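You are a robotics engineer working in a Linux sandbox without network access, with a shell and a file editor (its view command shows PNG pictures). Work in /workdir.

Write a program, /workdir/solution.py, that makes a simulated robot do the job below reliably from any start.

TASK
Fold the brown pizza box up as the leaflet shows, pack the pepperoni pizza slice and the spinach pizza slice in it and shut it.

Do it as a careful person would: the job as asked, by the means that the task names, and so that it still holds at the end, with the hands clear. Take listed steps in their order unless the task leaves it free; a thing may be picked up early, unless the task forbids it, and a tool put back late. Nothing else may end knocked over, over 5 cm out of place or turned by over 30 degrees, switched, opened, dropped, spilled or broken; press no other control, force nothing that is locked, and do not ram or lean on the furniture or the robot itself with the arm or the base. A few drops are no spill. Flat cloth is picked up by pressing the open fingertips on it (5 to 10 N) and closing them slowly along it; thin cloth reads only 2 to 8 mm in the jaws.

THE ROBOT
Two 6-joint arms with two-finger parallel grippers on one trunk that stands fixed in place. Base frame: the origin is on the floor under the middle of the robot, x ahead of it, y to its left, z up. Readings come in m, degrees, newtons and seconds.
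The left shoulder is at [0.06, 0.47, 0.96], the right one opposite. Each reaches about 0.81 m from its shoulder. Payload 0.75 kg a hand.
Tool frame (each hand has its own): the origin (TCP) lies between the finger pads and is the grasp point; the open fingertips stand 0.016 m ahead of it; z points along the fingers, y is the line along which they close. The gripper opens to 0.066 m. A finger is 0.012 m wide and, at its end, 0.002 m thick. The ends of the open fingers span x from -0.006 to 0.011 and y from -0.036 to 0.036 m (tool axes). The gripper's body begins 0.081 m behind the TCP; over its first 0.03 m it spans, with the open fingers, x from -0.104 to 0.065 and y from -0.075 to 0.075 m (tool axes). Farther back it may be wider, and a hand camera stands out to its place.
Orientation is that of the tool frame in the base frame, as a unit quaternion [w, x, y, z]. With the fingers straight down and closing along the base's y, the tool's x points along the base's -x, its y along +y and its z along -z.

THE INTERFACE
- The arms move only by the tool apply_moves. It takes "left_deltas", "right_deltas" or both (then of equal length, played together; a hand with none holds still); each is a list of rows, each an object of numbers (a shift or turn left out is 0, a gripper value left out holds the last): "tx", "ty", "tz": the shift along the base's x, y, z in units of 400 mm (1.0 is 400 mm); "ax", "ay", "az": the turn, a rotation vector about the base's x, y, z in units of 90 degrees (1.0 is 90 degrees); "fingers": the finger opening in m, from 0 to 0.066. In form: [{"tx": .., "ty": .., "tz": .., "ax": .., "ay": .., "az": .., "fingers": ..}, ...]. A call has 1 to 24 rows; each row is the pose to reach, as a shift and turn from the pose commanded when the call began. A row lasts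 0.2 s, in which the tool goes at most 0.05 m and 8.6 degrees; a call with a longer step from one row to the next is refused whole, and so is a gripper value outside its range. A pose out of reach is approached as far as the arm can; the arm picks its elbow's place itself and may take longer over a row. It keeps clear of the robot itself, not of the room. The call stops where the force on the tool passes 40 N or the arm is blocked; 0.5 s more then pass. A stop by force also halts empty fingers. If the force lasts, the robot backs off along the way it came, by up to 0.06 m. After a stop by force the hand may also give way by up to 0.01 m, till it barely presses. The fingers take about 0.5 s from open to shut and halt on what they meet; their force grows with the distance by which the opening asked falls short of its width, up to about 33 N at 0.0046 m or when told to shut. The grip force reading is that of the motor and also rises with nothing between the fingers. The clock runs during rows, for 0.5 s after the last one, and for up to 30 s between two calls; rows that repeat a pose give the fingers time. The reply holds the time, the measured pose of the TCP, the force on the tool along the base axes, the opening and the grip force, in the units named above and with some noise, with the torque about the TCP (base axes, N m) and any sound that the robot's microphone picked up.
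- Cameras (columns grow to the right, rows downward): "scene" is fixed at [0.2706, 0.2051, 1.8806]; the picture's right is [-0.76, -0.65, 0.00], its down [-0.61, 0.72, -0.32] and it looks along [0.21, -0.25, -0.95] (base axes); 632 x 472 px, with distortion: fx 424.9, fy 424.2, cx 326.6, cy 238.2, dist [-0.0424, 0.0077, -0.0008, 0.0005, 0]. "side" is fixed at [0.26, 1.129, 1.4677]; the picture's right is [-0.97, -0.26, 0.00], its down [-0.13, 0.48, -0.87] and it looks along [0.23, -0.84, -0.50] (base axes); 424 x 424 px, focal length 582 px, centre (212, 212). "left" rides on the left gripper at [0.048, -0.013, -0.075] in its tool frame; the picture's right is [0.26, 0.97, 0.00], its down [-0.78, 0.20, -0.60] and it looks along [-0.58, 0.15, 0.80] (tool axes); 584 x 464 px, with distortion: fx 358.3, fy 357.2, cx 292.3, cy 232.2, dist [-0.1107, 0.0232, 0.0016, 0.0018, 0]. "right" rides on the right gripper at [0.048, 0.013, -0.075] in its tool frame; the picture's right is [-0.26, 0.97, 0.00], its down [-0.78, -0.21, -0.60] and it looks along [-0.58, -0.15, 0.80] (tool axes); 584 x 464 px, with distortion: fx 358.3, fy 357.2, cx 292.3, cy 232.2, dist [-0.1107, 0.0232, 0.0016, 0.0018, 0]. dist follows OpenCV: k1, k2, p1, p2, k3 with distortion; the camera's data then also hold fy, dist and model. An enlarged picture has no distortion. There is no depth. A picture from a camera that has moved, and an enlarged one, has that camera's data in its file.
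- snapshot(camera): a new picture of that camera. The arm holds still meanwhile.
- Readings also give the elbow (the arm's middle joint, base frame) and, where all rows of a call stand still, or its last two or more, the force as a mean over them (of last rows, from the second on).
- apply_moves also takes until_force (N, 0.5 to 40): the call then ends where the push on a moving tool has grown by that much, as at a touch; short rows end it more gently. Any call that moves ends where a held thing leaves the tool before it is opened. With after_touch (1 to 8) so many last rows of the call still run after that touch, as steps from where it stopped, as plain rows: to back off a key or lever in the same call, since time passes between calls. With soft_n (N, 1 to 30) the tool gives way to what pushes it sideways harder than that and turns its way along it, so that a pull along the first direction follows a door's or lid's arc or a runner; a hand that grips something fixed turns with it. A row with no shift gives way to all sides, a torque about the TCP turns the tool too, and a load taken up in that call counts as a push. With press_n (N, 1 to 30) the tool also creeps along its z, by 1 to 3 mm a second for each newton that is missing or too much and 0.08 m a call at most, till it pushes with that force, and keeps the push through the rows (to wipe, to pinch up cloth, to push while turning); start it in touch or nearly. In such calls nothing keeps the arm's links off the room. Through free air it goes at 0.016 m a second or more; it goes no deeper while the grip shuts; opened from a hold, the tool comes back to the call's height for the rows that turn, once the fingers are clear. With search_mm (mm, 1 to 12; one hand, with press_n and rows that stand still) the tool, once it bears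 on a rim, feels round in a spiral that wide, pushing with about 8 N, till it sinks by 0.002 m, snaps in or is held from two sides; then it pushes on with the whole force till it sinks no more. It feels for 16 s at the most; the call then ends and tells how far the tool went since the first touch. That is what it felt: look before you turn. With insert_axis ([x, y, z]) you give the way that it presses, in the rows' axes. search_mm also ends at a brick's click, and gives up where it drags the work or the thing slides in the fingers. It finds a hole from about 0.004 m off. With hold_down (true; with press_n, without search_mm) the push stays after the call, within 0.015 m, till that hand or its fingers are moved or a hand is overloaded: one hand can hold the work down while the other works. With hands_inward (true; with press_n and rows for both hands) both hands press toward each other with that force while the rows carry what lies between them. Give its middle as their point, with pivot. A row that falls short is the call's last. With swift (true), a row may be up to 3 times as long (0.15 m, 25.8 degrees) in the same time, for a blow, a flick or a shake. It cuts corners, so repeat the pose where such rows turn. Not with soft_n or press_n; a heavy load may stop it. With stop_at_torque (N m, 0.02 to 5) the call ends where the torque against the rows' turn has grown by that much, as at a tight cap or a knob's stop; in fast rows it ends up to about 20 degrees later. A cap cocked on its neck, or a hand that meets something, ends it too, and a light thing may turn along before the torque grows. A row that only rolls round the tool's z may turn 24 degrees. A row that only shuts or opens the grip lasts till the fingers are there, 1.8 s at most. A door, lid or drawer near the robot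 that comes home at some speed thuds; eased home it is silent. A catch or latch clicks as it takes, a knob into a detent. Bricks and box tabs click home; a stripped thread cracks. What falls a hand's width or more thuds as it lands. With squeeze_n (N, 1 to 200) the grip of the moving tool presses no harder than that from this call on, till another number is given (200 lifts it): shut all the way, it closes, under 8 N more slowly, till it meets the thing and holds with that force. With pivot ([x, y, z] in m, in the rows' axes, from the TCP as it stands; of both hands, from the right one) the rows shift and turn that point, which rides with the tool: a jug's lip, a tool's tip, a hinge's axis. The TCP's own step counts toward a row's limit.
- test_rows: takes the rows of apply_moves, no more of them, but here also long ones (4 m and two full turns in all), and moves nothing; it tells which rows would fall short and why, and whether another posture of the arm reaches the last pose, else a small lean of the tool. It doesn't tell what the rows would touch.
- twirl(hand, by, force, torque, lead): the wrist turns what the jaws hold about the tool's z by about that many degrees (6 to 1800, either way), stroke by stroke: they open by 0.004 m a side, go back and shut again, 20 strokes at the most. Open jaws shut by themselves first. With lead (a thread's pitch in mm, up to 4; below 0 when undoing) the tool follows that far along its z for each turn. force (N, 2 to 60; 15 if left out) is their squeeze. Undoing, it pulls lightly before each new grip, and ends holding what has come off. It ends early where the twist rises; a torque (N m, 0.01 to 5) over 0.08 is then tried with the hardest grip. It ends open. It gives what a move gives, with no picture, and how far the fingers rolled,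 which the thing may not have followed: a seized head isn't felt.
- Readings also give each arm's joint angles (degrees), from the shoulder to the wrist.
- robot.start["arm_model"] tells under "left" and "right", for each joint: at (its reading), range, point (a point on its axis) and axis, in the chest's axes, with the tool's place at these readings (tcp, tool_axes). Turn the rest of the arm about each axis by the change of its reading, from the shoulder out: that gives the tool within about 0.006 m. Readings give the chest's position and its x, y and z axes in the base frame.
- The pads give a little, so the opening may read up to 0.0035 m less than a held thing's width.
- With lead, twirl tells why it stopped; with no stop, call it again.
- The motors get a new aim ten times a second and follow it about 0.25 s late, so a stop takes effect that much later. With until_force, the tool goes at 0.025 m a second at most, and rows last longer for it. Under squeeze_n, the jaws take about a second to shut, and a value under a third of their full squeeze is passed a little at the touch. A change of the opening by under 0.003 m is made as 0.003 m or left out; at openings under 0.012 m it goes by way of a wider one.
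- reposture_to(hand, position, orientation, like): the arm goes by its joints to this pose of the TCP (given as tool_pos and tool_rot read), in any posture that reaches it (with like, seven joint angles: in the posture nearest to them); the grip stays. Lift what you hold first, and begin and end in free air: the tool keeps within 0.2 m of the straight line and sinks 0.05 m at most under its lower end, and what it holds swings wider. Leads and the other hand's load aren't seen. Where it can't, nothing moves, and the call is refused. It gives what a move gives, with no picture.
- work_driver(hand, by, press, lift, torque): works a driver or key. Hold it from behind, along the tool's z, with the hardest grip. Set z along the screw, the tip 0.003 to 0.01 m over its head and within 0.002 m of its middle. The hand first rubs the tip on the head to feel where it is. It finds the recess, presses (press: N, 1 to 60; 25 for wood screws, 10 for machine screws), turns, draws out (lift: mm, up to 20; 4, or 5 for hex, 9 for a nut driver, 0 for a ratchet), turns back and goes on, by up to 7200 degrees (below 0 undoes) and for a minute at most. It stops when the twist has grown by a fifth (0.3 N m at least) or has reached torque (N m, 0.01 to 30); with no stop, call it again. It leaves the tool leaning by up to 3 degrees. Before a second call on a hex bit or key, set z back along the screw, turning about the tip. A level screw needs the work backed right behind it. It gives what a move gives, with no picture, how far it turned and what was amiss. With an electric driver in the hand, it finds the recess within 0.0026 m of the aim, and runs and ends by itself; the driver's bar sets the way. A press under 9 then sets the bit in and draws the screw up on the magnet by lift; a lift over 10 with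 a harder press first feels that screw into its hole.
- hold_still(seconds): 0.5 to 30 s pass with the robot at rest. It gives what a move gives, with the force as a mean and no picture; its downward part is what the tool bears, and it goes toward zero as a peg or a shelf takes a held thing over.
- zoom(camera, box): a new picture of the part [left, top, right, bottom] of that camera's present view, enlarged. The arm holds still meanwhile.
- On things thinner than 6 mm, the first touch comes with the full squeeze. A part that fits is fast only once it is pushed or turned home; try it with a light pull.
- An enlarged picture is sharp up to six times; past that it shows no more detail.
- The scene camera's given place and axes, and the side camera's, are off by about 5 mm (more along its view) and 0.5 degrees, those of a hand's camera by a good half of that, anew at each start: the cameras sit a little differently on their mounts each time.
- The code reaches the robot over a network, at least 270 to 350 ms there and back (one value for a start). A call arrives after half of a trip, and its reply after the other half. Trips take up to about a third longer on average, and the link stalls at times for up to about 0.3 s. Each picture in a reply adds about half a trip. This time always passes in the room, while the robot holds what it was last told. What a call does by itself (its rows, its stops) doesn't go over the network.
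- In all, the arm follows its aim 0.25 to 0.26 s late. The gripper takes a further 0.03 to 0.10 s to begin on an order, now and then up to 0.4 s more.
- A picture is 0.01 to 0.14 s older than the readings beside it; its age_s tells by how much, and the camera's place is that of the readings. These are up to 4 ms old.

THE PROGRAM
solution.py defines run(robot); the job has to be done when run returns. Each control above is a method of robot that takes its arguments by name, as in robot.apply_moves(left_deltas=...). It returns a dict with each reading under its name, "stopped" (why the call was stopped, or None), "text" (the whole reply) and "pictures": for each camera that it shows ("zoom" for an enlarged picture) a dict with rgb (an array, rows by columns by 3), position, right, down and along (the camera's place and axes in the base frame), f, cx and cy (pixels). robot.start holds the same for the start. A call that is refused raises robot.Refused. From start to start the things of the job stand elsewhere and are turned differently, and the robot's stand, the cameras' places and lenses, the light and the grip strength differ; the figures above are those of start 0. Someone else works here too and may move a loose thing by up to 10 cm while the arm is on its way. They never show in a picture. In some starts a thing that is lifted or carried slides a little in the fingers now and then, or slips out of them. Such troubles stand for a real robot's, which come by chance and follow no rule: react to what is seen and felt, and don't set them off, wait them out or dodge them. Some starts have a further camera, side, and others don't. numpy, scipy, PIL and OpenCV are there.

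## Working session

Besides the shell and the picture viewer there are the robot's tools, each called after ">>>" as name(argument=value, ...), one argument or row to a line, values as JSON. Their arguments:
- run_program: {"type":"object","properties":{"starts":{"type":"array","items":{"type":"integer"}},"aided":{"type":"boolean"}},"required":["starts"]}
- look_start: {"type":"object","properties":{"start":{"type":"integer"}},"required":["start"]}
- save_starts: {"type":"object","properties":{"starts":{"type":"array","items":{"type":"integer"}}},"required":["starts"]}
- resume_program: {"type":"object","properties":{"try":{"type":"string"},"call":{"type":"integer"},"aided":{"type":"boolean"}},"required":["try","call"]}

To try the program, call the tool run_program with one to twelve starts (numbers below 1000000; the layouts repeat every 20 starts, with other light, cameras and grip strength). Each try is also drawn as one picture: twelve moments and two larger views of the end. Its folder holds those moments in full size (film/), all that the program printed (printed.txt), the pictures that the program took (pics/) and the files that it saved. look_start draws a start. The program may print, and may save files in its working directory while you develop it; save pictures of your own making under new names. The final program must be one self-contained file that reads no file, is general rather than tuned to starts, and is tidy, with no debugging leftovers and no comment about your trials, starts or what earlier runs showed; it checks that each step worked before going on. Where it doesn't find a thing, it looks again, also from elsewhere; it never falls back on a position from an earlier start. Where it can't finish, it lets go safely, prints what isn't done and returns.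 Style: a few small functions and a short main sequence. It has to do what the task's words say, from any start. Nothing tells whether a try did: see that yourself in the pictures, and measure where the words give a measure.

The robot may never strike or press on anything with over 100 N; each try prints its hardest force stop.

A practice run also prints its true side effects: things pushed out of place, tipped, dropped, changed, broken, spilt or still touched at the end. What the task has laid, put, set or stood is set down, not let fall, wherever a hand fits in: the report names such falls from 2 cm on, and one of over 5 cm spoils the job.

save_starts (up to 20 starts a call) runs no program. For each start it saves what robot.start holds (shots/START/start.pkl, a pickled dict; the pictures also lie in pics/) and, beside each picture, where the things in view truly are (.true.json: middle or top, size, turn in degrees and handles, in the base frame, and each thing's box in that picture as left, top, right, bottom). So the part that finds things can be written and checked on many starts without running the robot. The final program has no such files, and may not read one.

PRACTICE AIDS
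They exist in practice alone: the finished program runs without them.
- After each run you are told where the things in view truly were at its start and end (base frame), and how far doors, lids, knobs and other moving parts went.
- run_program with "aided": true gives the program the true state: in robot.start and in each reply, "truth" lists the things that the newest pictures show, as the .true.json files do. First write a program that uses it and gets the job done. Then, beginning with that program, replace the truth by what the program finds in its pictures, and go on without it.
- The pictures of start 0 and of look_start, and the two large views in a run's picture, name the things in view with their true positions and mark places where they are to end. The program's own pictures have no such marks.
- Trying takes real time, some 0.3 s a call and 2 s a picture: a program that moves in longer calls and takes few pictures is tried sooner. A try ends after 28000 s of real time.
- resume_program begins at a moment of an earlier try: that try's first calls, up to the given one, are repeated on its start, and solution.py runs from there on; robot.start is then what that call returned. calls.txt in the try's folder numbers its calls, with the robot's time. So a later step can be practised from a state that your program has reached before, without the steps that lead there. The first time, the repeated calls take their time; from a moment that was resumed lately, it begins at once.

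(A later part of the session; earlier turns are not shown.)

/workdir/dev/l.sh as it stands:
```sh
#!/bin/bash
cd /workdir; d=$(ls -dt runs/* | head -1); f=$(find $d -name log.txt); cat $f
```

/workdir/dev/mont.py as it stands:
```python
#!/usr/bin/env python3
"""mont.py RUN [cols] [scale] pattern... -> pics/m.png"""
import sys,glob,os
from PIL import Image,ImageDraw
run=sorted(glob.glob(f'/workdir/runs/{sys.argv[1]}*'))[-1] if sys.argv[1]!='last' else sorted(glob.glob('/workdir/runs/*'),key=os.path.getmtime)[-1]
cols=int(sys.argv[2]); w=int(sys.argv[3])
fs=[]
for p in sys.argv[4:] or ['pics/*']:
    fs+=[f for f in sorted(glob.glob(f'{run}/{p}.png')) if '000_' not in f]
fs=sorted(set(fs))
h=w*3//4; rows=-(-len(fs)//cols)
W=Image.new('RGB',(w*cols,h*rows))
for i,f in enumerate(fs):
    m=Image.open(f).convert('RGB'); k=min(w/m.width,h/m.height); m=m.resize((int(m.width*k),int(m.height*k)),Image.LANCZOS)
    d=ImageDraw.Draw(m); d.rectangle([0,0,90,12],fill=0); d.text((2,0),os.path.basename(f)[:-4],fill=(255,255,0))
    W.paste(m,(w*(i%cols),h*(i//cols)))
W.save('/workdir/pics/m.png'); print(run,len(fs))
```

```bash
cd /workdir; dev/l.sh | cut -c1-170; python3 dev/mont.py last 7 250
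```

```text
posture left 0 1.69
TRAVEL 13 left [ 71.  15. 132. -69.  46.  42.] [ 71.  16. 132. -68.  47.  41.] None
TEXT 15 ["left hand out of reach, approached as far as the arm can: row 1 (row 1: the arm would meet the robot's body; short by 0.01 m and 0.0 degrees)"]
TEXT 16 ["left hand out of reach, approached as far as the arm can: row 1 (row 1: the arm would meet the robot's body; short by 0.025 m and 0.0 degrees)"]
[16]  l p[0.2985 0.1985 0.8212] err[-33.1  -0.6  74. ] r[ 0.4 -0.5  0.1] F[ 0.9 -1.   3.4] w0.0601
[18] shut l p[0.3362 0.203  0.7583] err[-2.5  3.5  1.2] r[-0.   0.2 -0.2] F[ 0.7 -3.2 -3.4] w0.0023
[19]  rs=43.3 ([0.433, 0.235, 0.742], 3.0, 0)
[21] bent l p[0.3494 0.2021 0.7625] err[-4.8  1.8 -1. ] r[-0.2  0.3 -1.3] F[-7.1  5.7  5.3] w0.0023
[22]  rs=87.3 ([0.437, 0.234, 0.741], 2.0, 0)
[23] 90 l p[0.3496 0.2019 0.7625] err[-4.6  1.6 -1. ] r[-0.2  0.3 -1.3] F[-7.   4.7  5.2] w0.0023
[24]  rs=87.6 ([0.437, 0.234, 0.741], 2.0, 0)
[27]  rs=50.8 ([0.435, 0.236, 0.741], 3.0, 0)
[28] 100 l p[0.3559 0.2009 0.7645] err[-2.2  0.4  1.3] r[-0.7 -0.4 -1.3] F[-4.8  3.5  7. ] w0.0021
[29]  rs=97.0 ([0.44, 0.234, 0.741], 2.0, 0)
[32]  rs=57.3 ([0.441, 0.236, 0.742], 3.0, 0)
[33] 110 l p[0.3592 0.2017 0.7633] err[-2.6  1.   1.1] r[-0.8  0.1 -1.2] F[-7.1  4.1  5.5] w0.0021
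[34]  rs=107.9 ([0.439, 0.235, 0.741], 2.0, 0)
[37]  rs=63.3 ([0.444, 0.236, 0.742], 2.0, 0)
[38] 118 l p[0.3607 0.2025 0.7606] err[-3.9  1.7 -0.3] r[-0.6 -0.1 -1.2] F[-7.3  4.1  5.2] w0.0021
[39]  rs=115.7 ([0.439, 0.237, 0.741], 2.0, 0)
[42]  rs=72.8 ([0.442, 0.236, 0.741], 2.0, 0)
[44]  rs=72.5 ([0.443, 0.236, 0.741], 2.0, 0)
[46]  rs=64.4 ([0.444, 0.237, 0.742], 2.0, 0)
[47]  rs=64.4 ([0.444, 0.237, 0.742], 2.0, 0)
SAVED s2 at call 47
/workdir/runs/018_start12 15
```

View /workdir/pics/m.png

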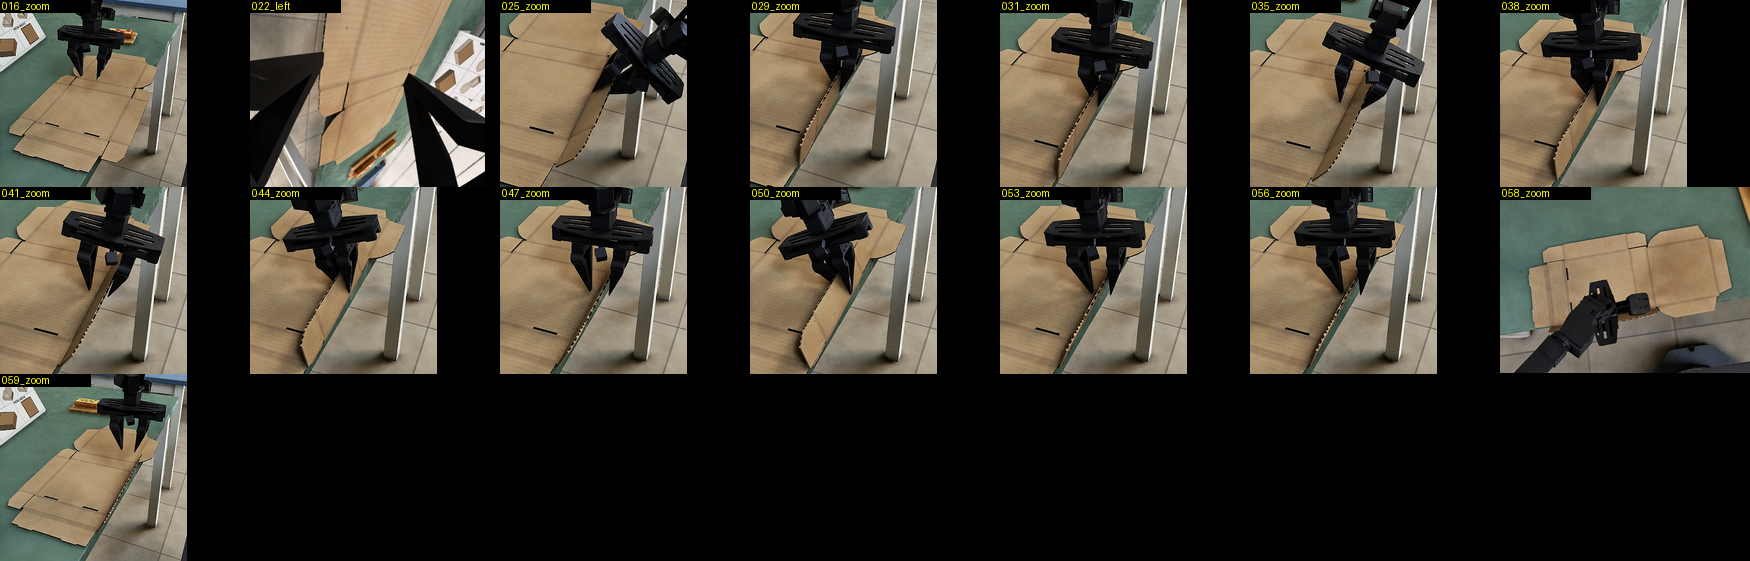

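```bash
cd /workdir; ls; ls dev runs; wc -l dev/*.py
```

```text
__pycache__
dev
pics
runs
shots
solution.py
start0
dev:
an1.py
an2.py
an3.py
an4.py
an5.py
an6.py
box.py
dbg.py
e1.py
e2.py
e3.py
e4.py
e5.py
e6.py
e7.py
e8.py
e9.py
flat.py
job.py
l.sh
lib.py
lib1.py
mk.sh
mont.py
off.py

runs:
002_start14
003_start14
004_start19
005_start19
006_start14
006_start19
007_start19
007_start39
008_start19
009_start19
010_start19
011_start12
012_start12
013_start12
014_start12
015_start12
016_start12
017_start12
018_start12
   37 dev/an1.py
   23 dev/an2.py
   20 dev/an3.py
   35 dev/an4.py
    9 dev/an5.py
   17 dev/an6.py
   56 dev/box.py
   28 dev/dbg.py
   12 dev/e1.py
   14 dev/e2.py
    8 dev/e3.py
   14 dev/e4.py
   26 dev/e5.py
   15 dev/e6.py
   27 dev/e7.py
   28 dev/e8.py
   10 dev/e9.py
   31 dev/flat.py
   51 dev/job.py
  179 dev/lib.py
  133 dev/lib1.py
   17 dev/mont.py
   13 dev/off.py
  803 total
```

```bash
cd /workdir; cat dev/mk.sh dev/dbg.py dev/lib.py
```

```text
#!/bin/bash
# mk.sh [-s RUN/state.pkl] files... -> solution.py
cd /workdir; blob=""
if [ "$1" = "-s" ]; then f=$(ls runs/$2*/$3.pkl | tail -1); blob=$(python3 -c "import base64,zlib;print('BLOB='+repr(base64.b64encode(zlib.compress(open('$f','rb').read())).decode()))"); shift 3; fi
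( cat dev/dbg.py dev/lib.py dev/box.py; echo "$blob"; cat "$@" ) > solution.py; python3 -m py_compile solution.py
import json, pickle, builtins
_log = open('log.txt', 'w')
def print(*a): builtins.print(*a, file=_log, flush=True)
def truth(r): return {t['name'].replace('brown pizza box ', ''): t for t in r.get('truth', [])}
def angles(r): return {n: t['now'] for n, t in truth(r).items() if 'now' in t}
def short(r): return ' '.join(f"{''.join(w[0] for w in n.split())}={v:.1f}" for n, v in sorted(angles(r).items()) if abs(v) > .5)
def boxframe(t):
    c = A(t['brown pizza box']['centre']); c[2] = 0.74
    return c, Rz(t['brown pizza box']['yaw'] - 180)
def show(b, tag='', hs=('left', 'right')):
    for h in hs:
        a = b.arms[h]; e = -a.error()
        print(f"[{b.calls}] {tag} {h[0]} p{a.pos} err{(e[:3] * 1000).round(1)} r{e[3:].round(1)} F{a.force} w{a.width}")
def peek(b, p, size=.35, cam='side', tag=''):
    b.zoom(cam, p, size); t = truth(b.reply); box = t.get('brown pizza box')
    print(f'[{b.calls}]', tag, short(b.reply), box and (box['centre'], box['yaw'] % 360 - 180, box['tilt']))
    return t
def save(b, name='state', **kw):
    r, b.robot = b.robot, None; rep, b.reply = b.reply, None
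    pickle.dump((b.__dict__.copy() | {'arms': {h: a.__dict__ for h, a in b.arms.items()}, 'left': None, 'right': None}, kw), open(f'{name}.pkl', 'wb')); b.robot, b.reply = r, rep
    print('SAVED', name, 'at call', b.calls)
def restore(robot, blob):
    import base64, zlib
    d, kw = pickle.loads(zlib.decompress(base64.b64decode(blob)))
    b = Bot.__new__(Bot); b.__dict__.update(d); b.robot = robot; b.reply = robot.start
    for h in list(b.arms):
        a = Arm.__new__(Arm); a.__dict__.update(b.arms[h]); b.arms[h] = a; setattr(b, h, a)
    return b, kw
import cv2
import numpy as np
from scipy.ndimage import gaussian_filter, map_coordinates
from scipy.optimize import least_squares
from scipy.spatial.transform import Rotation
np.set_printoptions(precision=4, suppress=True, linewidth=200)

def A(v): return np.array(v, float)
def unit(v): return A(v) / np.linalg.norm(v)
def turn(v): return cv2.Rodrigues(np.radians(A(v)))[0]
def angle_of(R): return np.degrees(Rotation.from_matrix(R).as_rotvec())
def Rz(a): return turn([0, 0, a])
def frame(z, y):
    z = unit(z); y = unit(y - z * (A(y) @ z)); return np.c_[np.cross(y, z), y, z]
def tilt(az, el):
    az, el = np.radians([az, el]); return A([np.cos(el) * np.cos(az), np.cos(el) * np.sin(az), -np.sin(el)])
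DOWN = np.diag([-1., 1, -1])
UP = A([0, 0, 1])
TABLE = 0.74
TIP = 0.016
JOINTS = [0, 1, 3, 4, 5, 6]
LAG = A([.11, .58, .45, .13, .22, .1])
STIFF = A([72., 220, 170, 60, 65, 12])

class Failed(Exception): pass

def at(p, R, f=0., side=0, push=(0, 0, 0)):
    """pose that puts the finger tip (side -1/+1: that finger's pad, 0: middle) at p"""
    return A(p) - R @ A([0, side * f / 2, TIP]), R, f, A(push)

class Arm:
    def __init__(s, name, model, reply):
        s.name = name
        s.axis, s.point, s.zero, s.range = (A(model[k])[JOINTS] for k in ('axis', 'point', 'at', 'range'))
        s.axis /= np.linalg.norm(s.axis, axis=1)[:, None]
        s.point += reply['chest position']
        s.tcp = A(model['tcp']) + reply['chest position'], Rotation.from_matrix(A(model['tool_axes']).T).as_matrix()
        s.shift, s.twist, s.bias = np.zeros(3), np.eye(3), np.zeros(6)
        s.read(reply); s.restart()
        s.fingers = s.width
    def read(s, r):
        n = s.name
        s.raw = A(r[n + '_tool_pos']), Rotation.from_quat(np.roll(r[n + '_tool_rot'], -1)).as_matrix()
        s.joints, s.width = A(r[n + '_joint angles'])[JOINTS], r[n + '_gripper_width']
        s.force, s.torque, s.grip = A(r[n + '_wrist_force']), A(r[n + '_wrist_torque']), r[n + '_grip_force']
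    pos = property(lambda s: s.raw[0] + s.shift)
    rot = property(lambda s: s.twist @ s.raw[1])
    def restart(s):
        s.cmd, s.goal, s.q = s.raw, (s.pos, s.rot), s.joints.copy()
        s.play, s.push = np.zeros(6), np.zeros(3)
    def correct(s, shift, twist=np.eye(3)):
        s.shift, s.twist, s.goal = s.shift + shift, twist @ s.twist, (s.goal[0] + shift, twist @ s.goal[1])
    def tip(s, side=0): return s.pos + s.rot @ A([0, side * s.width / 2, TIP])
    def forward(s, q):
        R, t, axes, points = np.eye(3), np.zeros(3), [], []
        for a, p, d in zip(s.axis, s.point, q - s.zero):
            axes.append(R @ a); points.append(R @ p + t)
            Q = turn(a * d); t = t + R @ (p - Q @ p); R = R @ Q
        p = R @ s.tcp[0] + t
        return p, R @ s.tcp[1], np.radians(np.c_[np.cross(axes, p - A(points)), np.degrees(axes)].T)
    def solve(s, p, R, q):
        w = A([1, 1, 1, .003, .003, .003])
        for _ in range(30):
            p0, R0, J = s.forward(q); e = np.r_[p - p0, angle_of(R @ R0.T)] * w
            if np.linalg.norm(e) < 1e-4: break
            J = J * w[:, None]
            d = np.linalg.solve(J.T @ J + 2e-8 * np.eye(6), J.T @ e)
            J = J * ((q + d > s.range[:, 0]) & (q + d < s.range[:, 1]) | (q > s.range[:, 0]) & (q < s.range[:, 1]))
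            d = np.linalg.solve(J.T @ J + 2e-8 * np.eye(6), J.T @ e)
            q = np.clip(q + d * min(1, 20 / max(abs(d).max(), 1e-9)), *s.range.T)
        return q, np.linalg.norm(e)
    def command(s, p, R, push):
        p, R = p - s.shift, s.twist.T @ R
        q, miss = s.solve(p, R, s.q)
        if miss > .002: raise Failed(f'the {s.name} hand does not reach {p.round(3)} {q.round(0)}')
        s.play = np.clip(s.play + (q - s.q) / .15, -1, 1); s.q = q
        J = s.forward(q)[2]
        d = J @ (LAG * s.play + np.degrees(np.degrees(J[:3].T @ push) / STIFF)) + s.bias
        return p + d[:3], turn(d[3:]) @ R
    def posture(s, path):
        """the joint angles at the start of a path that carry it out with the most room to spare"""
        poses = [path[0][:2]] + [between(a, b, f) for a, b in zip(path, path[1:]) for n in [int(np.ceil(rows_needed(a, b, .04, 8)))] for f in np.arange(1, n + 1) / n]
        poses = [(p - s.shift, s.twist.T @ R) for p, R in poses]
        wrist = poses[0][0] - .2 * poses[0][1][:, 2] - s.point[1]
        yaw = s.zero[0] + np.degrees(np.arctan2(*wrist[1::-1]) - np.arctan2(-s.axis[1][0], s.axis[1][1])) * s.axis[0][2]
        best = -np.inf, None
        for seed in ((0, 50, -100), (0, 50, 100), (0, -50, -100), (0, -50, 100), (90, 50, 0), (-90, 50, 0), (90, -50, 0), (-90, -50, 0)):
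            q, track = np.r_[yaw, 30, 80, seed], []
            for p, R in poses:
                q, miss = s.solve(p, R, q); track.append(q)
                if miss > .0005: break
            else:
                track = A(track)
                room = np.minimum(track - s.range[:, 0], s.range[:, 1] - track).min(0) / [10, 3, 3, 12, 6, 12]
                score = min(room.min(), 25 / (1 + abs(np.diff(track, axis=0, prepend=track[:1])).max()), 2) - abs(track[0] - s.q).sum() / 2000
                if score > best[0]: best = score, track[0]
        return best
    def error(s): return np.r_[s.goal[0] - s.pos, angle_of(s.goal[1] @ s.rot.T)]

def between(a, b, f):
    return a[0] + f * (b[0] - a[0]), turn(f * angle_of(b[1] @ a[1].T)) @ a[1]
def rows_needed(a, b, step, degrees):
    return max(np.linalg.norm(b[0] - a[0]) / step, np.linalg.norm(angle_of(b[1] @ a[1].T)) / degrees, 1e-3)

class Bot:
    def __init__(s, robot):
        s.robot, s.reply, s.calls = robot, robot.start, 0
        s.arms = {h: Arm(h, robot.start['arm_model'][h], robot.start) for h in ('left', 'right')}
        s.left, s.right = s.arms['left'], s.arms['right']
        s.cams = {n: dict(p, rgb=None, shape=p['rgb'].shape) for n, p in robot.start['pictures'].items()}
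    def call(s, name, **arguments):
        s.reply = getattr(s.robot, name)(**arguments); s.calls += 1
        if 'left_tool_pos' in s.reply:
            for arm in s.arms.values(): arm.read(s.reply)
        extra = [l for l in s.reply['text'].split('\n') if not l.startswith(('t:', 'stops so far', 'left_', 'right_', 'chest', 'left joints', 'right joints'))]
        if extra and name == 'apply_moves': print('TEXT', s.calls, extra)
        return s.reply
    def move(s, step=0.035, degrees=6., hold=0, options={}, **paths):
        """paths: hand -> list of (pos, R, fingers, push), played together, waypoint by waypoint"""
        paths = {h: (p if isinstance(p, list) else [p]) for h, p in paths.items()}
        rows = []
        for k in range(max(map(len, paths.values()))):
            legs = {}
            for h, p in paths.items():
                arm = s.arms[h]; now = arm.goal + (arm.fingers, arm.push)
                to = tuple(p[min(k, len(p) - 1)]) + (None,) * 3
                to = tuple(now[i] if to[i] is None else to[i] for i in range(4))
                legs[h] = now, to; arm.goal, arm.fingers, arm.push = (A(to[0]), to[1]), to[2], A(to[3])
            n = int(np.ceil(max(max(rows_needed(a, b, step, degrees), np.linalg.norm(b[3] - a[3]) / 3) for a, b in legs.values())))
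            for f in np.arange(1, n + 1) / n:
                row = {h: s.arms[h].command(*between(a, b, f), a[3] + f * (b[3] - a[3])) + (b[2] if b[2] != a[2] and f * n < 1.5 else None,) for h, (a, b) in legs.items()}
                last = rows[-1] if rows else {h: s.arms[h].cmd for h in row}
                m = int(np.ceil(max(rows_needed(last[h], row[h], .047, 8.2) for h in row)))
                rows += [{h: between(last[h], row[h], j / m) + (None,) for h in row} for j in range(1, m)] + [row]
        rows += [{h: r[:2] + (None,) for h, r in rows[-1].items()}] * hold
        for part in (rows[i:i + 24] for i in range(0, len(rows), 24)):
            deltas = {}
            for h in paths:
                p0, R0 = s.arms[h].cmd; s.arms[h].cmd = part[-1][h][:2]
                deltas[h + '_deltas'] = [dict(zip(('tx', 'ty', 'tz', 'ax', 'ay', 'az'), np.r_[(p - p0) / .4, angle_of(R @ R0.T) / 90].tolist()), **({} if f is None else {'fingers': float(np.clip(f, 0, .066))}))
                                         for p, R, f in (row[h] for row in part)]
            if s.call('apply_moves', **deltas, **options)['stopped']:
                print('STOP', s.calls, s.reply['stopped'])
                for h in paths: s.arms[h].restart()
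                return False
        return True
    def reach(s, **paths):
        """a move through free air, after which the arms' remaining error is made up for"""
        ok = s.move(**paths)
        hands = [h for h in paths if h in s.arms]
        if ok:
            for h in hands: s.arms[h].bias = s.arms[h].bias + s.arms[h].error()
        return ok
    def travel(s, hand, pose, joints):
        """by the joints to a pose in free air"""
        arm = s.arms[hand]; p, R = pose[0] - arm.shift, arm.twist.T @ pose[1]
        s.call('reposture_to', hand=hand, position=p.tolist(), orientation=np.roll(Rotation.from_matrix(R).as_quat(), 1).tolist(), like=np.insert(joints, 2, 0).tolist())
        print('TRAVEL', s.calls, hand, joints.round(), arm.joints.round(), s.reply['stopped'])
        arm.play = np.sign(arm.joints - arm.q); arm.cmd, arm.goal, arm.q = (p, R), pose[:2], joints
        s.reach(**{hand: pose})
    def touch(s, hand, height, side=0, limit=.012):
        """lowers the fingertip onto a surface of known height and takes that as the measure of its own"""
        arm = s.arms[hand]; lag = []
        while arm.goal[0][2] - arm.pos[2] + arm.tip(side)[2] > height - limit:
            s.move(**{hand: (arm.goal[0] - .003 * UP,)}, step=.0015)
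            lag.append(-arm.error()[2])
            if lag[-1] - min(lag + [.001]) > .0025:
                print('touch', hand, (A(lag) * 1000).round(1), 'off', round((height - arm.tip(side)[2]) * 1000, 1))
                arm.correct((height - arm.tip(side)[2]) * UP)
                return
        raise Failed('felt no surface')
    def snap(s, cam): return s.call('snapshot', camera=cam)['pictures'][cam]
    def zoom(s, cam, p, size):
        pic = s.cams[cam]
        d = A(p) - pic['position']; z = d @ pic['along']
        u = pic['cx'] + pic['f'] * (d @ pic['right']) / z; v = pic['cy'] + pic['f'] * (d @ pic['down']) / z
        H, W = pic['shape'][:2]; w = min(pic['f'] * size / z / 2, W / 2); h = w * H / W
        u = np.clip(u, w, W - w); v = np.clip(v, h, H - h)
        return s.call('zoom', camera=cam, box=[int(u - w), int(v - h), int(u + w), int(v + h)])['pictures']['zoom']
```

```bash
cd /workdir; cat dev/box.py dev/flat.py dev/job.py dev/e9.py dev/off.py dev/mont.py dev/l.sh
```

```text
# ---- box model (mm in the flat blank; X across, Y toward the front wall)
def both(half): return half + [(-x, y) for x, y in half[::-1]]
PANELS = {
    'base': (None, None, both([(91.5, -96.7), (91.5, 96.5)])),
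    'front wall': ('base', (0, 96.5, 1, 0), both([(92.9, 96.5), (92.9, 144.6)])),
    'wall top': ('front wall', (0, 144.6, 1, 0), both([(88.5, 144.6), (88.5, 151.4)])),
    'inner wall': ('wall top', (0, 151.4, 1, 0), both([(88.5, 151.4), (85.1, 196.7), (67.7, 196.7), (65.3, 199.7), (35, 199.7), (32.7, 196.7)])),
    'back wall': ('base', (0, -96.7, -1, 0), both([(91.5, -144.8), (91.5, -96.7)])),
    'lid': ('back wall', (0, -144.8, -1, 0), both([(87.3, -327.5), (87.3, -144.8)])),
    'lid flap': ('lid', (0, -327.5, -1, 0), both([(69.8, -367.3), (81.6, -327.5)])),
}
for side, k in (('left', 1), ('right', -1)):
    for name, parent, (x, y, ax, ay), outline in (
            ('side', 'base', (91.5, 0, 0, -1), [(91.5, -93.4), (139.6, -93.4), (139.6, 93.4), (91.5, 93.4)]),
            ('front ear', side + ' side', (0, 93.4, 1, 0), [(95.1, 93.4), (137.4, 93.4), (137.4, 132.6), (127.4, 152.3), (95.1, 152.3)]),
            ('back ear', side + ' side', (0, -93.4, -1, 0), [(95.1, -148.7), (127.2, -148.7), (137.3, -129.3), (137.3, -93.4), (95.1, -93.4)]),
            ('lid wing', 'lid', (87.3, 0, 0, -1), [(87.3, -321.7), (126.6, -305.7), (126.6, -195.5), (119, -180), (110.7, -167), (96.7, -154.4), (87.3, -151.5)])):
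        PANELS[f'{side} {name}'] = (parent, (k * x, y, ax, k * ay), [(k * u, v) for u, v in outline][::k])
HALF = 0.0015

def placed(folds):
    """panel -> (R, t): flat blank coordinates (mid-plane at z = 0) to box coordinates"""
    out = {'base': (np.eye(3), A([0, 0, HALF]))}
    for name, (parent, hinge, _) in PANELS.items():
        if parent:
            R, t = out[parent]; p = A([hinge[0], hinge[1], 0]) / 1000
            Q = turn(A([hinge[2], hinge[3], 0]) * folds.get(name, 0.))
            out[name] = R @ Q, t + R @ (p - Q @ p)
    return out
OUTLINE = {n: A(v[2]) / 1000 for n, v in PANELS.items()}
def inside(name, xy):
    poly = OUTLINE[name]; a, b = poly[:, None], np.roll(poly, -1, 0)[:, None]
    with np.errstate(all='ignore'):
        cross = ((a[..., 1] > xy[:, 1]) != (b[..., 1] > xy[:, 1])) & (xy[:, 0] < a[..., 0] + (xy[:, 1] - a[..., 1]) * (b[..., 0] - a[..., 0]) / (b[..., 1] - a[..., 1]))
    return cross.sum(0) % 2 == 1
def rim(name, gap=.004):
    poly = OUTLINE[name]; pts, out = [], []
    for a, b in zip(poly, np.roll(poly, -1, 0)):
        L = np.linalg.norm(b - a); n = int(L / gap)
        if n > 1:
            pts += [a + (b - a) * (i + .5) / n for i in range(n)]; out += [A([b[1] - a[1], a[0] - b[0]]) / L] * n
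    pts, out = A(pts), A(out)
    free = ~np.any([inside(m, pts + .001 * out) for m in PANELS], 0)
    return np.c_[pts, np.zeros(len(pts))][free], np.c_[out, np.zeros(len(pts))][free]
RIM = {n: rim(n) for n in PANELS}

class View:
    def __init__(s, pic):
        s.R = Rotation.from_matrix(np.c_[pic['right'], pic['down'], pic['along']]).as_matrix(); s.p = A(pic["position"])
        s.K = A([[pic['f'], 0, pic['cx'] - .5], [0, pic.get('fy', pic['f']), pic['cy'] - .5], [0, 0, 1.]])
        s.rgb = np.ascontiguousarray(pic['rgb'])
        if pic.get('dist') is not None: s.rgb = cv2.undistort(s.rgb, s.K, A(pic["dist"]))
    def project(s, P, R=None, p=None):
        d = (P - (s.p if p is None else p)) @ (s.R if R is None else R)
        return d[..., :2] / np.maximum(d[..., 2:], 1e-3) * s.K[[0, 1], [0, 1]] + s.K[:2, 2]
P0=np.vstack([RIM[n][0] for n in RIM])+[0,0,.003]; N0=np.vstack([RIM[n][1] for n in RIM])
def fitflat(v,c,B,pivot):
    im=gaussian_filter(v.rgb.astype(float),(.8,.8,0)); r,g,b=im[...,0],im[...,1],im[...,2]
    S=2*r-g-.5*b; green=(g>1.12*r)&(g>25); brown=(r>1.08*g)&(r>70)
    P=c+P0@B.T; N=N0@B.T; x=np.zeros(6)
    def pose(x):
        Q=turn(x[3:]); return Q@v.R,pivot+Q@(v.p-pivot)+x[:3]/1000
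    for rng in (45,35,25,18,12,8,5,4,3):
        R,p=pose(x); u=v.project(P,R,p); t=v.project(P+.001*np.cross([0,0,1],N),R,p)-u; n=np.c_[t[:,1],-t[:,0]]; n/=np.linalg.norm(n,axis=1)[:,None]+1e-9
        n*=np.sign(((v.project(P+.001*N,R,p)-u)*n).sum(1))[:,None]
        ok=((P-p)@R[:,2]>.03)&(u>3).all(1)&(u<[580,460]).all(1)
        d=np.arange(-rng-8,rng+8.1,.5); L=u[:,None]+d[:,None]*n[:,None]
        get=lambda I,o=1: map_coordinates(I.astype(float),[L[...,1],L[...,0]],order=o)
        s=get(S); G=(np.roll(s,2,1)-np.roll(s,-2,1))*(np.roll(get(brown,0),6,1))*np.maximum(np.roll(get(green,0),-8,1),np.roll(get(green,0),-15,1)); G[:,:16]=0; G[:,-16:]=0
        k=(G*np.exp(-(d/rng)**2/2)).argmax(1); ok&=G[np.arange(len(k)),k]>25
        tg=u+d[k][:,None]*n
        f=lambda x: np.r_[((v.project(P[ok],*pose(x))-tg[ok])*n[ok]).sum(1),x[:3]/8*rng/4,x[3:]/4*rng/4]
        sol=least_squares(f,x,loss='cauchy',f_scale=rng/4); x=sol.x
    sd=np.sqrt(np.diag(np.linalg.inv(sol.jac.T@sol.jac)))
    return x,sd,ok.sum()
def calflat(b,h,c,B):
    arm=b.arms[h]; v=View(b.snap(h)); v.p=arm.pos+arm.twist@(v.p-arm.raw[0]); v.R=arm.twist@v.R
    x,sd,n=fitflat(v,c,B,arm.pos); print('cal',h,x.round(1),sd.round(1),n); arm.correct(x[:3]/1000,turn(x[3:]))
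def check(arm,path,q=None):
    q=arm.q if q is None else q; Q=[]; last=arm.goal
    for w in path:
        n=int(np.ceil(rows_needed(last,w,.03,5)))
        for f in np.arange(1,n+1)/n:
            p,R=between(last,w,f); q,m=arm.solve(p-arm.shift,arm.twist.T@R,q)
        Q.append(np.r_[q,m*1000]); last=w
    return A(Q).round(0)
EDGE = 0.35
class Box:
    def __init__(s): s.c, s.yaw, s.folds = A([0, 0, TABLE]), 0., {n: 0. for n in PANELS if n != 'base'}
    def place(s, panel='base', **folds):
        R, t = placed(s.folds | {n.replace('_', ' '): a for n, a in folds.items()})[panel]
        return Rz(s.yaw) @ R, s.c + Rz(s.yaw) @ t
    def point(s, X, Y, Z=0.): return s.c + Rz(s.yaw) @ A([X, Y, Z]) / 1000
    def hold(s, panel, angle, xy, along, flip):
        """the pose of fingers that lie on both faces of a panel at this angle, their tips at xy, pointing along"""
        R, t = s.place(panel, **{panel: angle})
        return t + R @ A([*xy, 0]) / 1000, frame(R @ A([*along, 0]), flip * R[:, 2])

def look(b, box, tag=''):
    t = peek(b, box.point(0, -85, 20), .7, 'scene', tag)
    if 'brown pizza box' in t: box.c, B = boxframe(t); box.yaw = angle_of(B)[2]
    box.folds.update(angles(b.reply))
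    if 'side' in b.cams: t = peek(b, box.point(0, -50, 20), .5, 'side', tag); box.folds.update(angles(b.reply))

def lifted(pose, dz, back=0.): return (pose[0] + dz * UP - back * pose[1][:, 2],) + tuple(pose[1:3]) + (np.zeros(3),)

def begin(b, hand, *options):
    """goes to the start of the path, among these, that suits the arm best"""
    arm = b.arms[hand]
    (score, joints), k = max(((arm.posture(path), k) for k, path in enumerate(options)), key=lambda x: x[0][0])
    print('posture', hand, k, round(score, 2))
    if joints is None: raise Failed('out of reach')
    b.travel(hand, options[k][0], joints)
    return k

def drag(b, box, shift):
    R = frame(-UP, Rz(box.yaw) @ A([1, 0, 0]))
    down = at(box.point(0, 0, 3), R, .04)
    b.reach(left=[lifted(down, .03), lifted(down, .01)], step=.02); b.touch('left', TABLE + .003)
    push = A([0, 0, -7])
    b.move(left=[down[:3] + (push,), (down[0] + shift, R, None, push + 3 * unit(shift))], step=.012); show(b, 'drag', ['left'])
    b.reach(left=lifted((b.left.pos, R, None), .1))

def side_path(box, name, flip, Y, over):
    k = 1 if 'left' in name else -1
    grip = lambda a, X=97.5: box.hold(name, a, (k * X, Y), (-k, 0), flip)
    R = grip(45)[1]
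    closing = [at(grip(a, 139.6)[0] + .042 * R[:, 2] - flip * gap * R[:, 1], R, w, -flip) for a, w, gap in ((0, .06, .008), (0, .046, .002), (8, .036, .002), (16, .026, .002), (26, .015, .002))] + [at(*grip(45))]
    return [lifted(closing[0], .06, .06), lifted(closing[0], 0, .06), lifted(closing[0], 0, .012)], closing, [at(*grip(a)) for a in np.linspace(45, over, 12)]

def fold_side(b, box, name, Y=-30, over=106):
    paths = [side_path(box, name, flip, Y, over) for flip in (1, -1)]
    k = begin(b, 'left', *(sum(p, []) for p in paths)); approach, closing, bending = paths[k]
    b.reach(left=approach[1]); b.reach(left=approach[2], step=.015); show(b, '', ['left']); b.snap('left')
    b.move(left=closing, step=.004, hold=3, options=dict(squeeze_n=24)); show(b, 'shut', ['left']); peek(b, closing[0][0], .3)
    b.move(left=bending, degrees=4, hold=2); show(b, 'bent', ['left']); peek(b, closing[0][0], .3)
    return (1, -1)[k]
def run(robot):
    b,k=restore(robot,BLOB); box=Box(); box.__dict__=k['box']
    flip=fold_side(b,box,'right side',over=90)
    g=lambda a: at(*box.hold('right side',a,(-97.5,-30),(1,0),flip))
    for a in (90,100,110,118):
        b.move(left=g(a),degrees=4,hold=3); show(b,str(a),['left']); peek(b,g(a)[0],.3)
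        b.move(left=g(a-18),degrees=4); b.move(left=(None,None,.03),hold=2); peek(b,g(a)[0],.3)
    b.call('hold_still',seconds=20); peek(b,g(a)[0],.3)
    b.reach(left=lifted(g(90)[:2]+(None,),.1)); look(b,box)
    save(b,'s2',box=box.__dict__)
import os,sys,glob
_d=os.getcwd(); os.chdir('/tmp')
exec(open('/workdir/dev/dbg.py').read()); exec(open('/workdir/dev/lib.py').read()); exec(open('/workdir/dev/box.py').read())
os.chdir(_d); print=builtins.print
def load(f):
    f=f[:-4] if f.endswith('.png') else f
    pic=json.load(open(f+'.json')); pic['rgb']=cv2.imread(f+'.png')[...,::-1]; return pic
def mont(ims,cols,w,name='/workdir/pics/m.png'):
    h=w*3//4; W=np.zeros((h*-(-len(ims)//cols),w*cols,3),'u1')
    for i,m in enumerate(ims):
        k=min(w/m.shape[1],h/m.shape[0]); m=cv2.resize(m,None,fx=k,fy=k,interpolation=cv2.INTER_AREA if k<1 else cv2.INTER_CUBIC)[:h,:w]
        W[h*(i//cols):h*(i//cols)+m.shape[0],w*(i%cols):w*(i%cols)+m.shape[1]]=m
    cv2.imwrite(name,W[...,::-1])
#!/usr/bin/env python3
"""mont.py RUN [cols] [scale] pattern... -> pics/m.png"""
import sys,glob,os
from PIL import Image,ImageDraw
run=sorted(glob.glob(f'/workdir/runs/{sys.argv[1]}*'))[-1] if sys.argv[1]!='last' else sorted(glob.glob('/workdir/runs/*'),key=os.path.getmtime)[-1]
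cols=int(sys.argv[2]); w=int(sys.argv[3])
fs=[]
for p in sys.argv[4:] or ['pics/*']:
    fs+=[f for f in sorted(glob.glob(f'{run}/{p}.png')) if '000_' not in f]
fs=sorted(set(fs))
h=w*3//4; rows=-(-len(fs)//cols)
W=Image.new('RGB',(w*cols,h*rows))
for i,f in enumerate(fs):
    m=Image.open(f).convert('RGB'); k=min(w/m.width,h/m.height); m=m.resize((int(m.width*k),int(m.height*k)),Image.LANCZOS)
    d=ImageDraw.Draw(m); d.rectangle([0,0,90,12],fill=0); d.text((2,0),os.path.basename(f)[:-4],fill=(255,255,0))
    W.paste(m,(w*(i%cols),h*(i//cols)))
W.save('/workdir/pics/m.png'); print(run,len(fs))
#!/bin/bash
cd /workdir; d=$(ls -dt runs/* | head -1); f=$(find $d -name log.txt); cat $f
```

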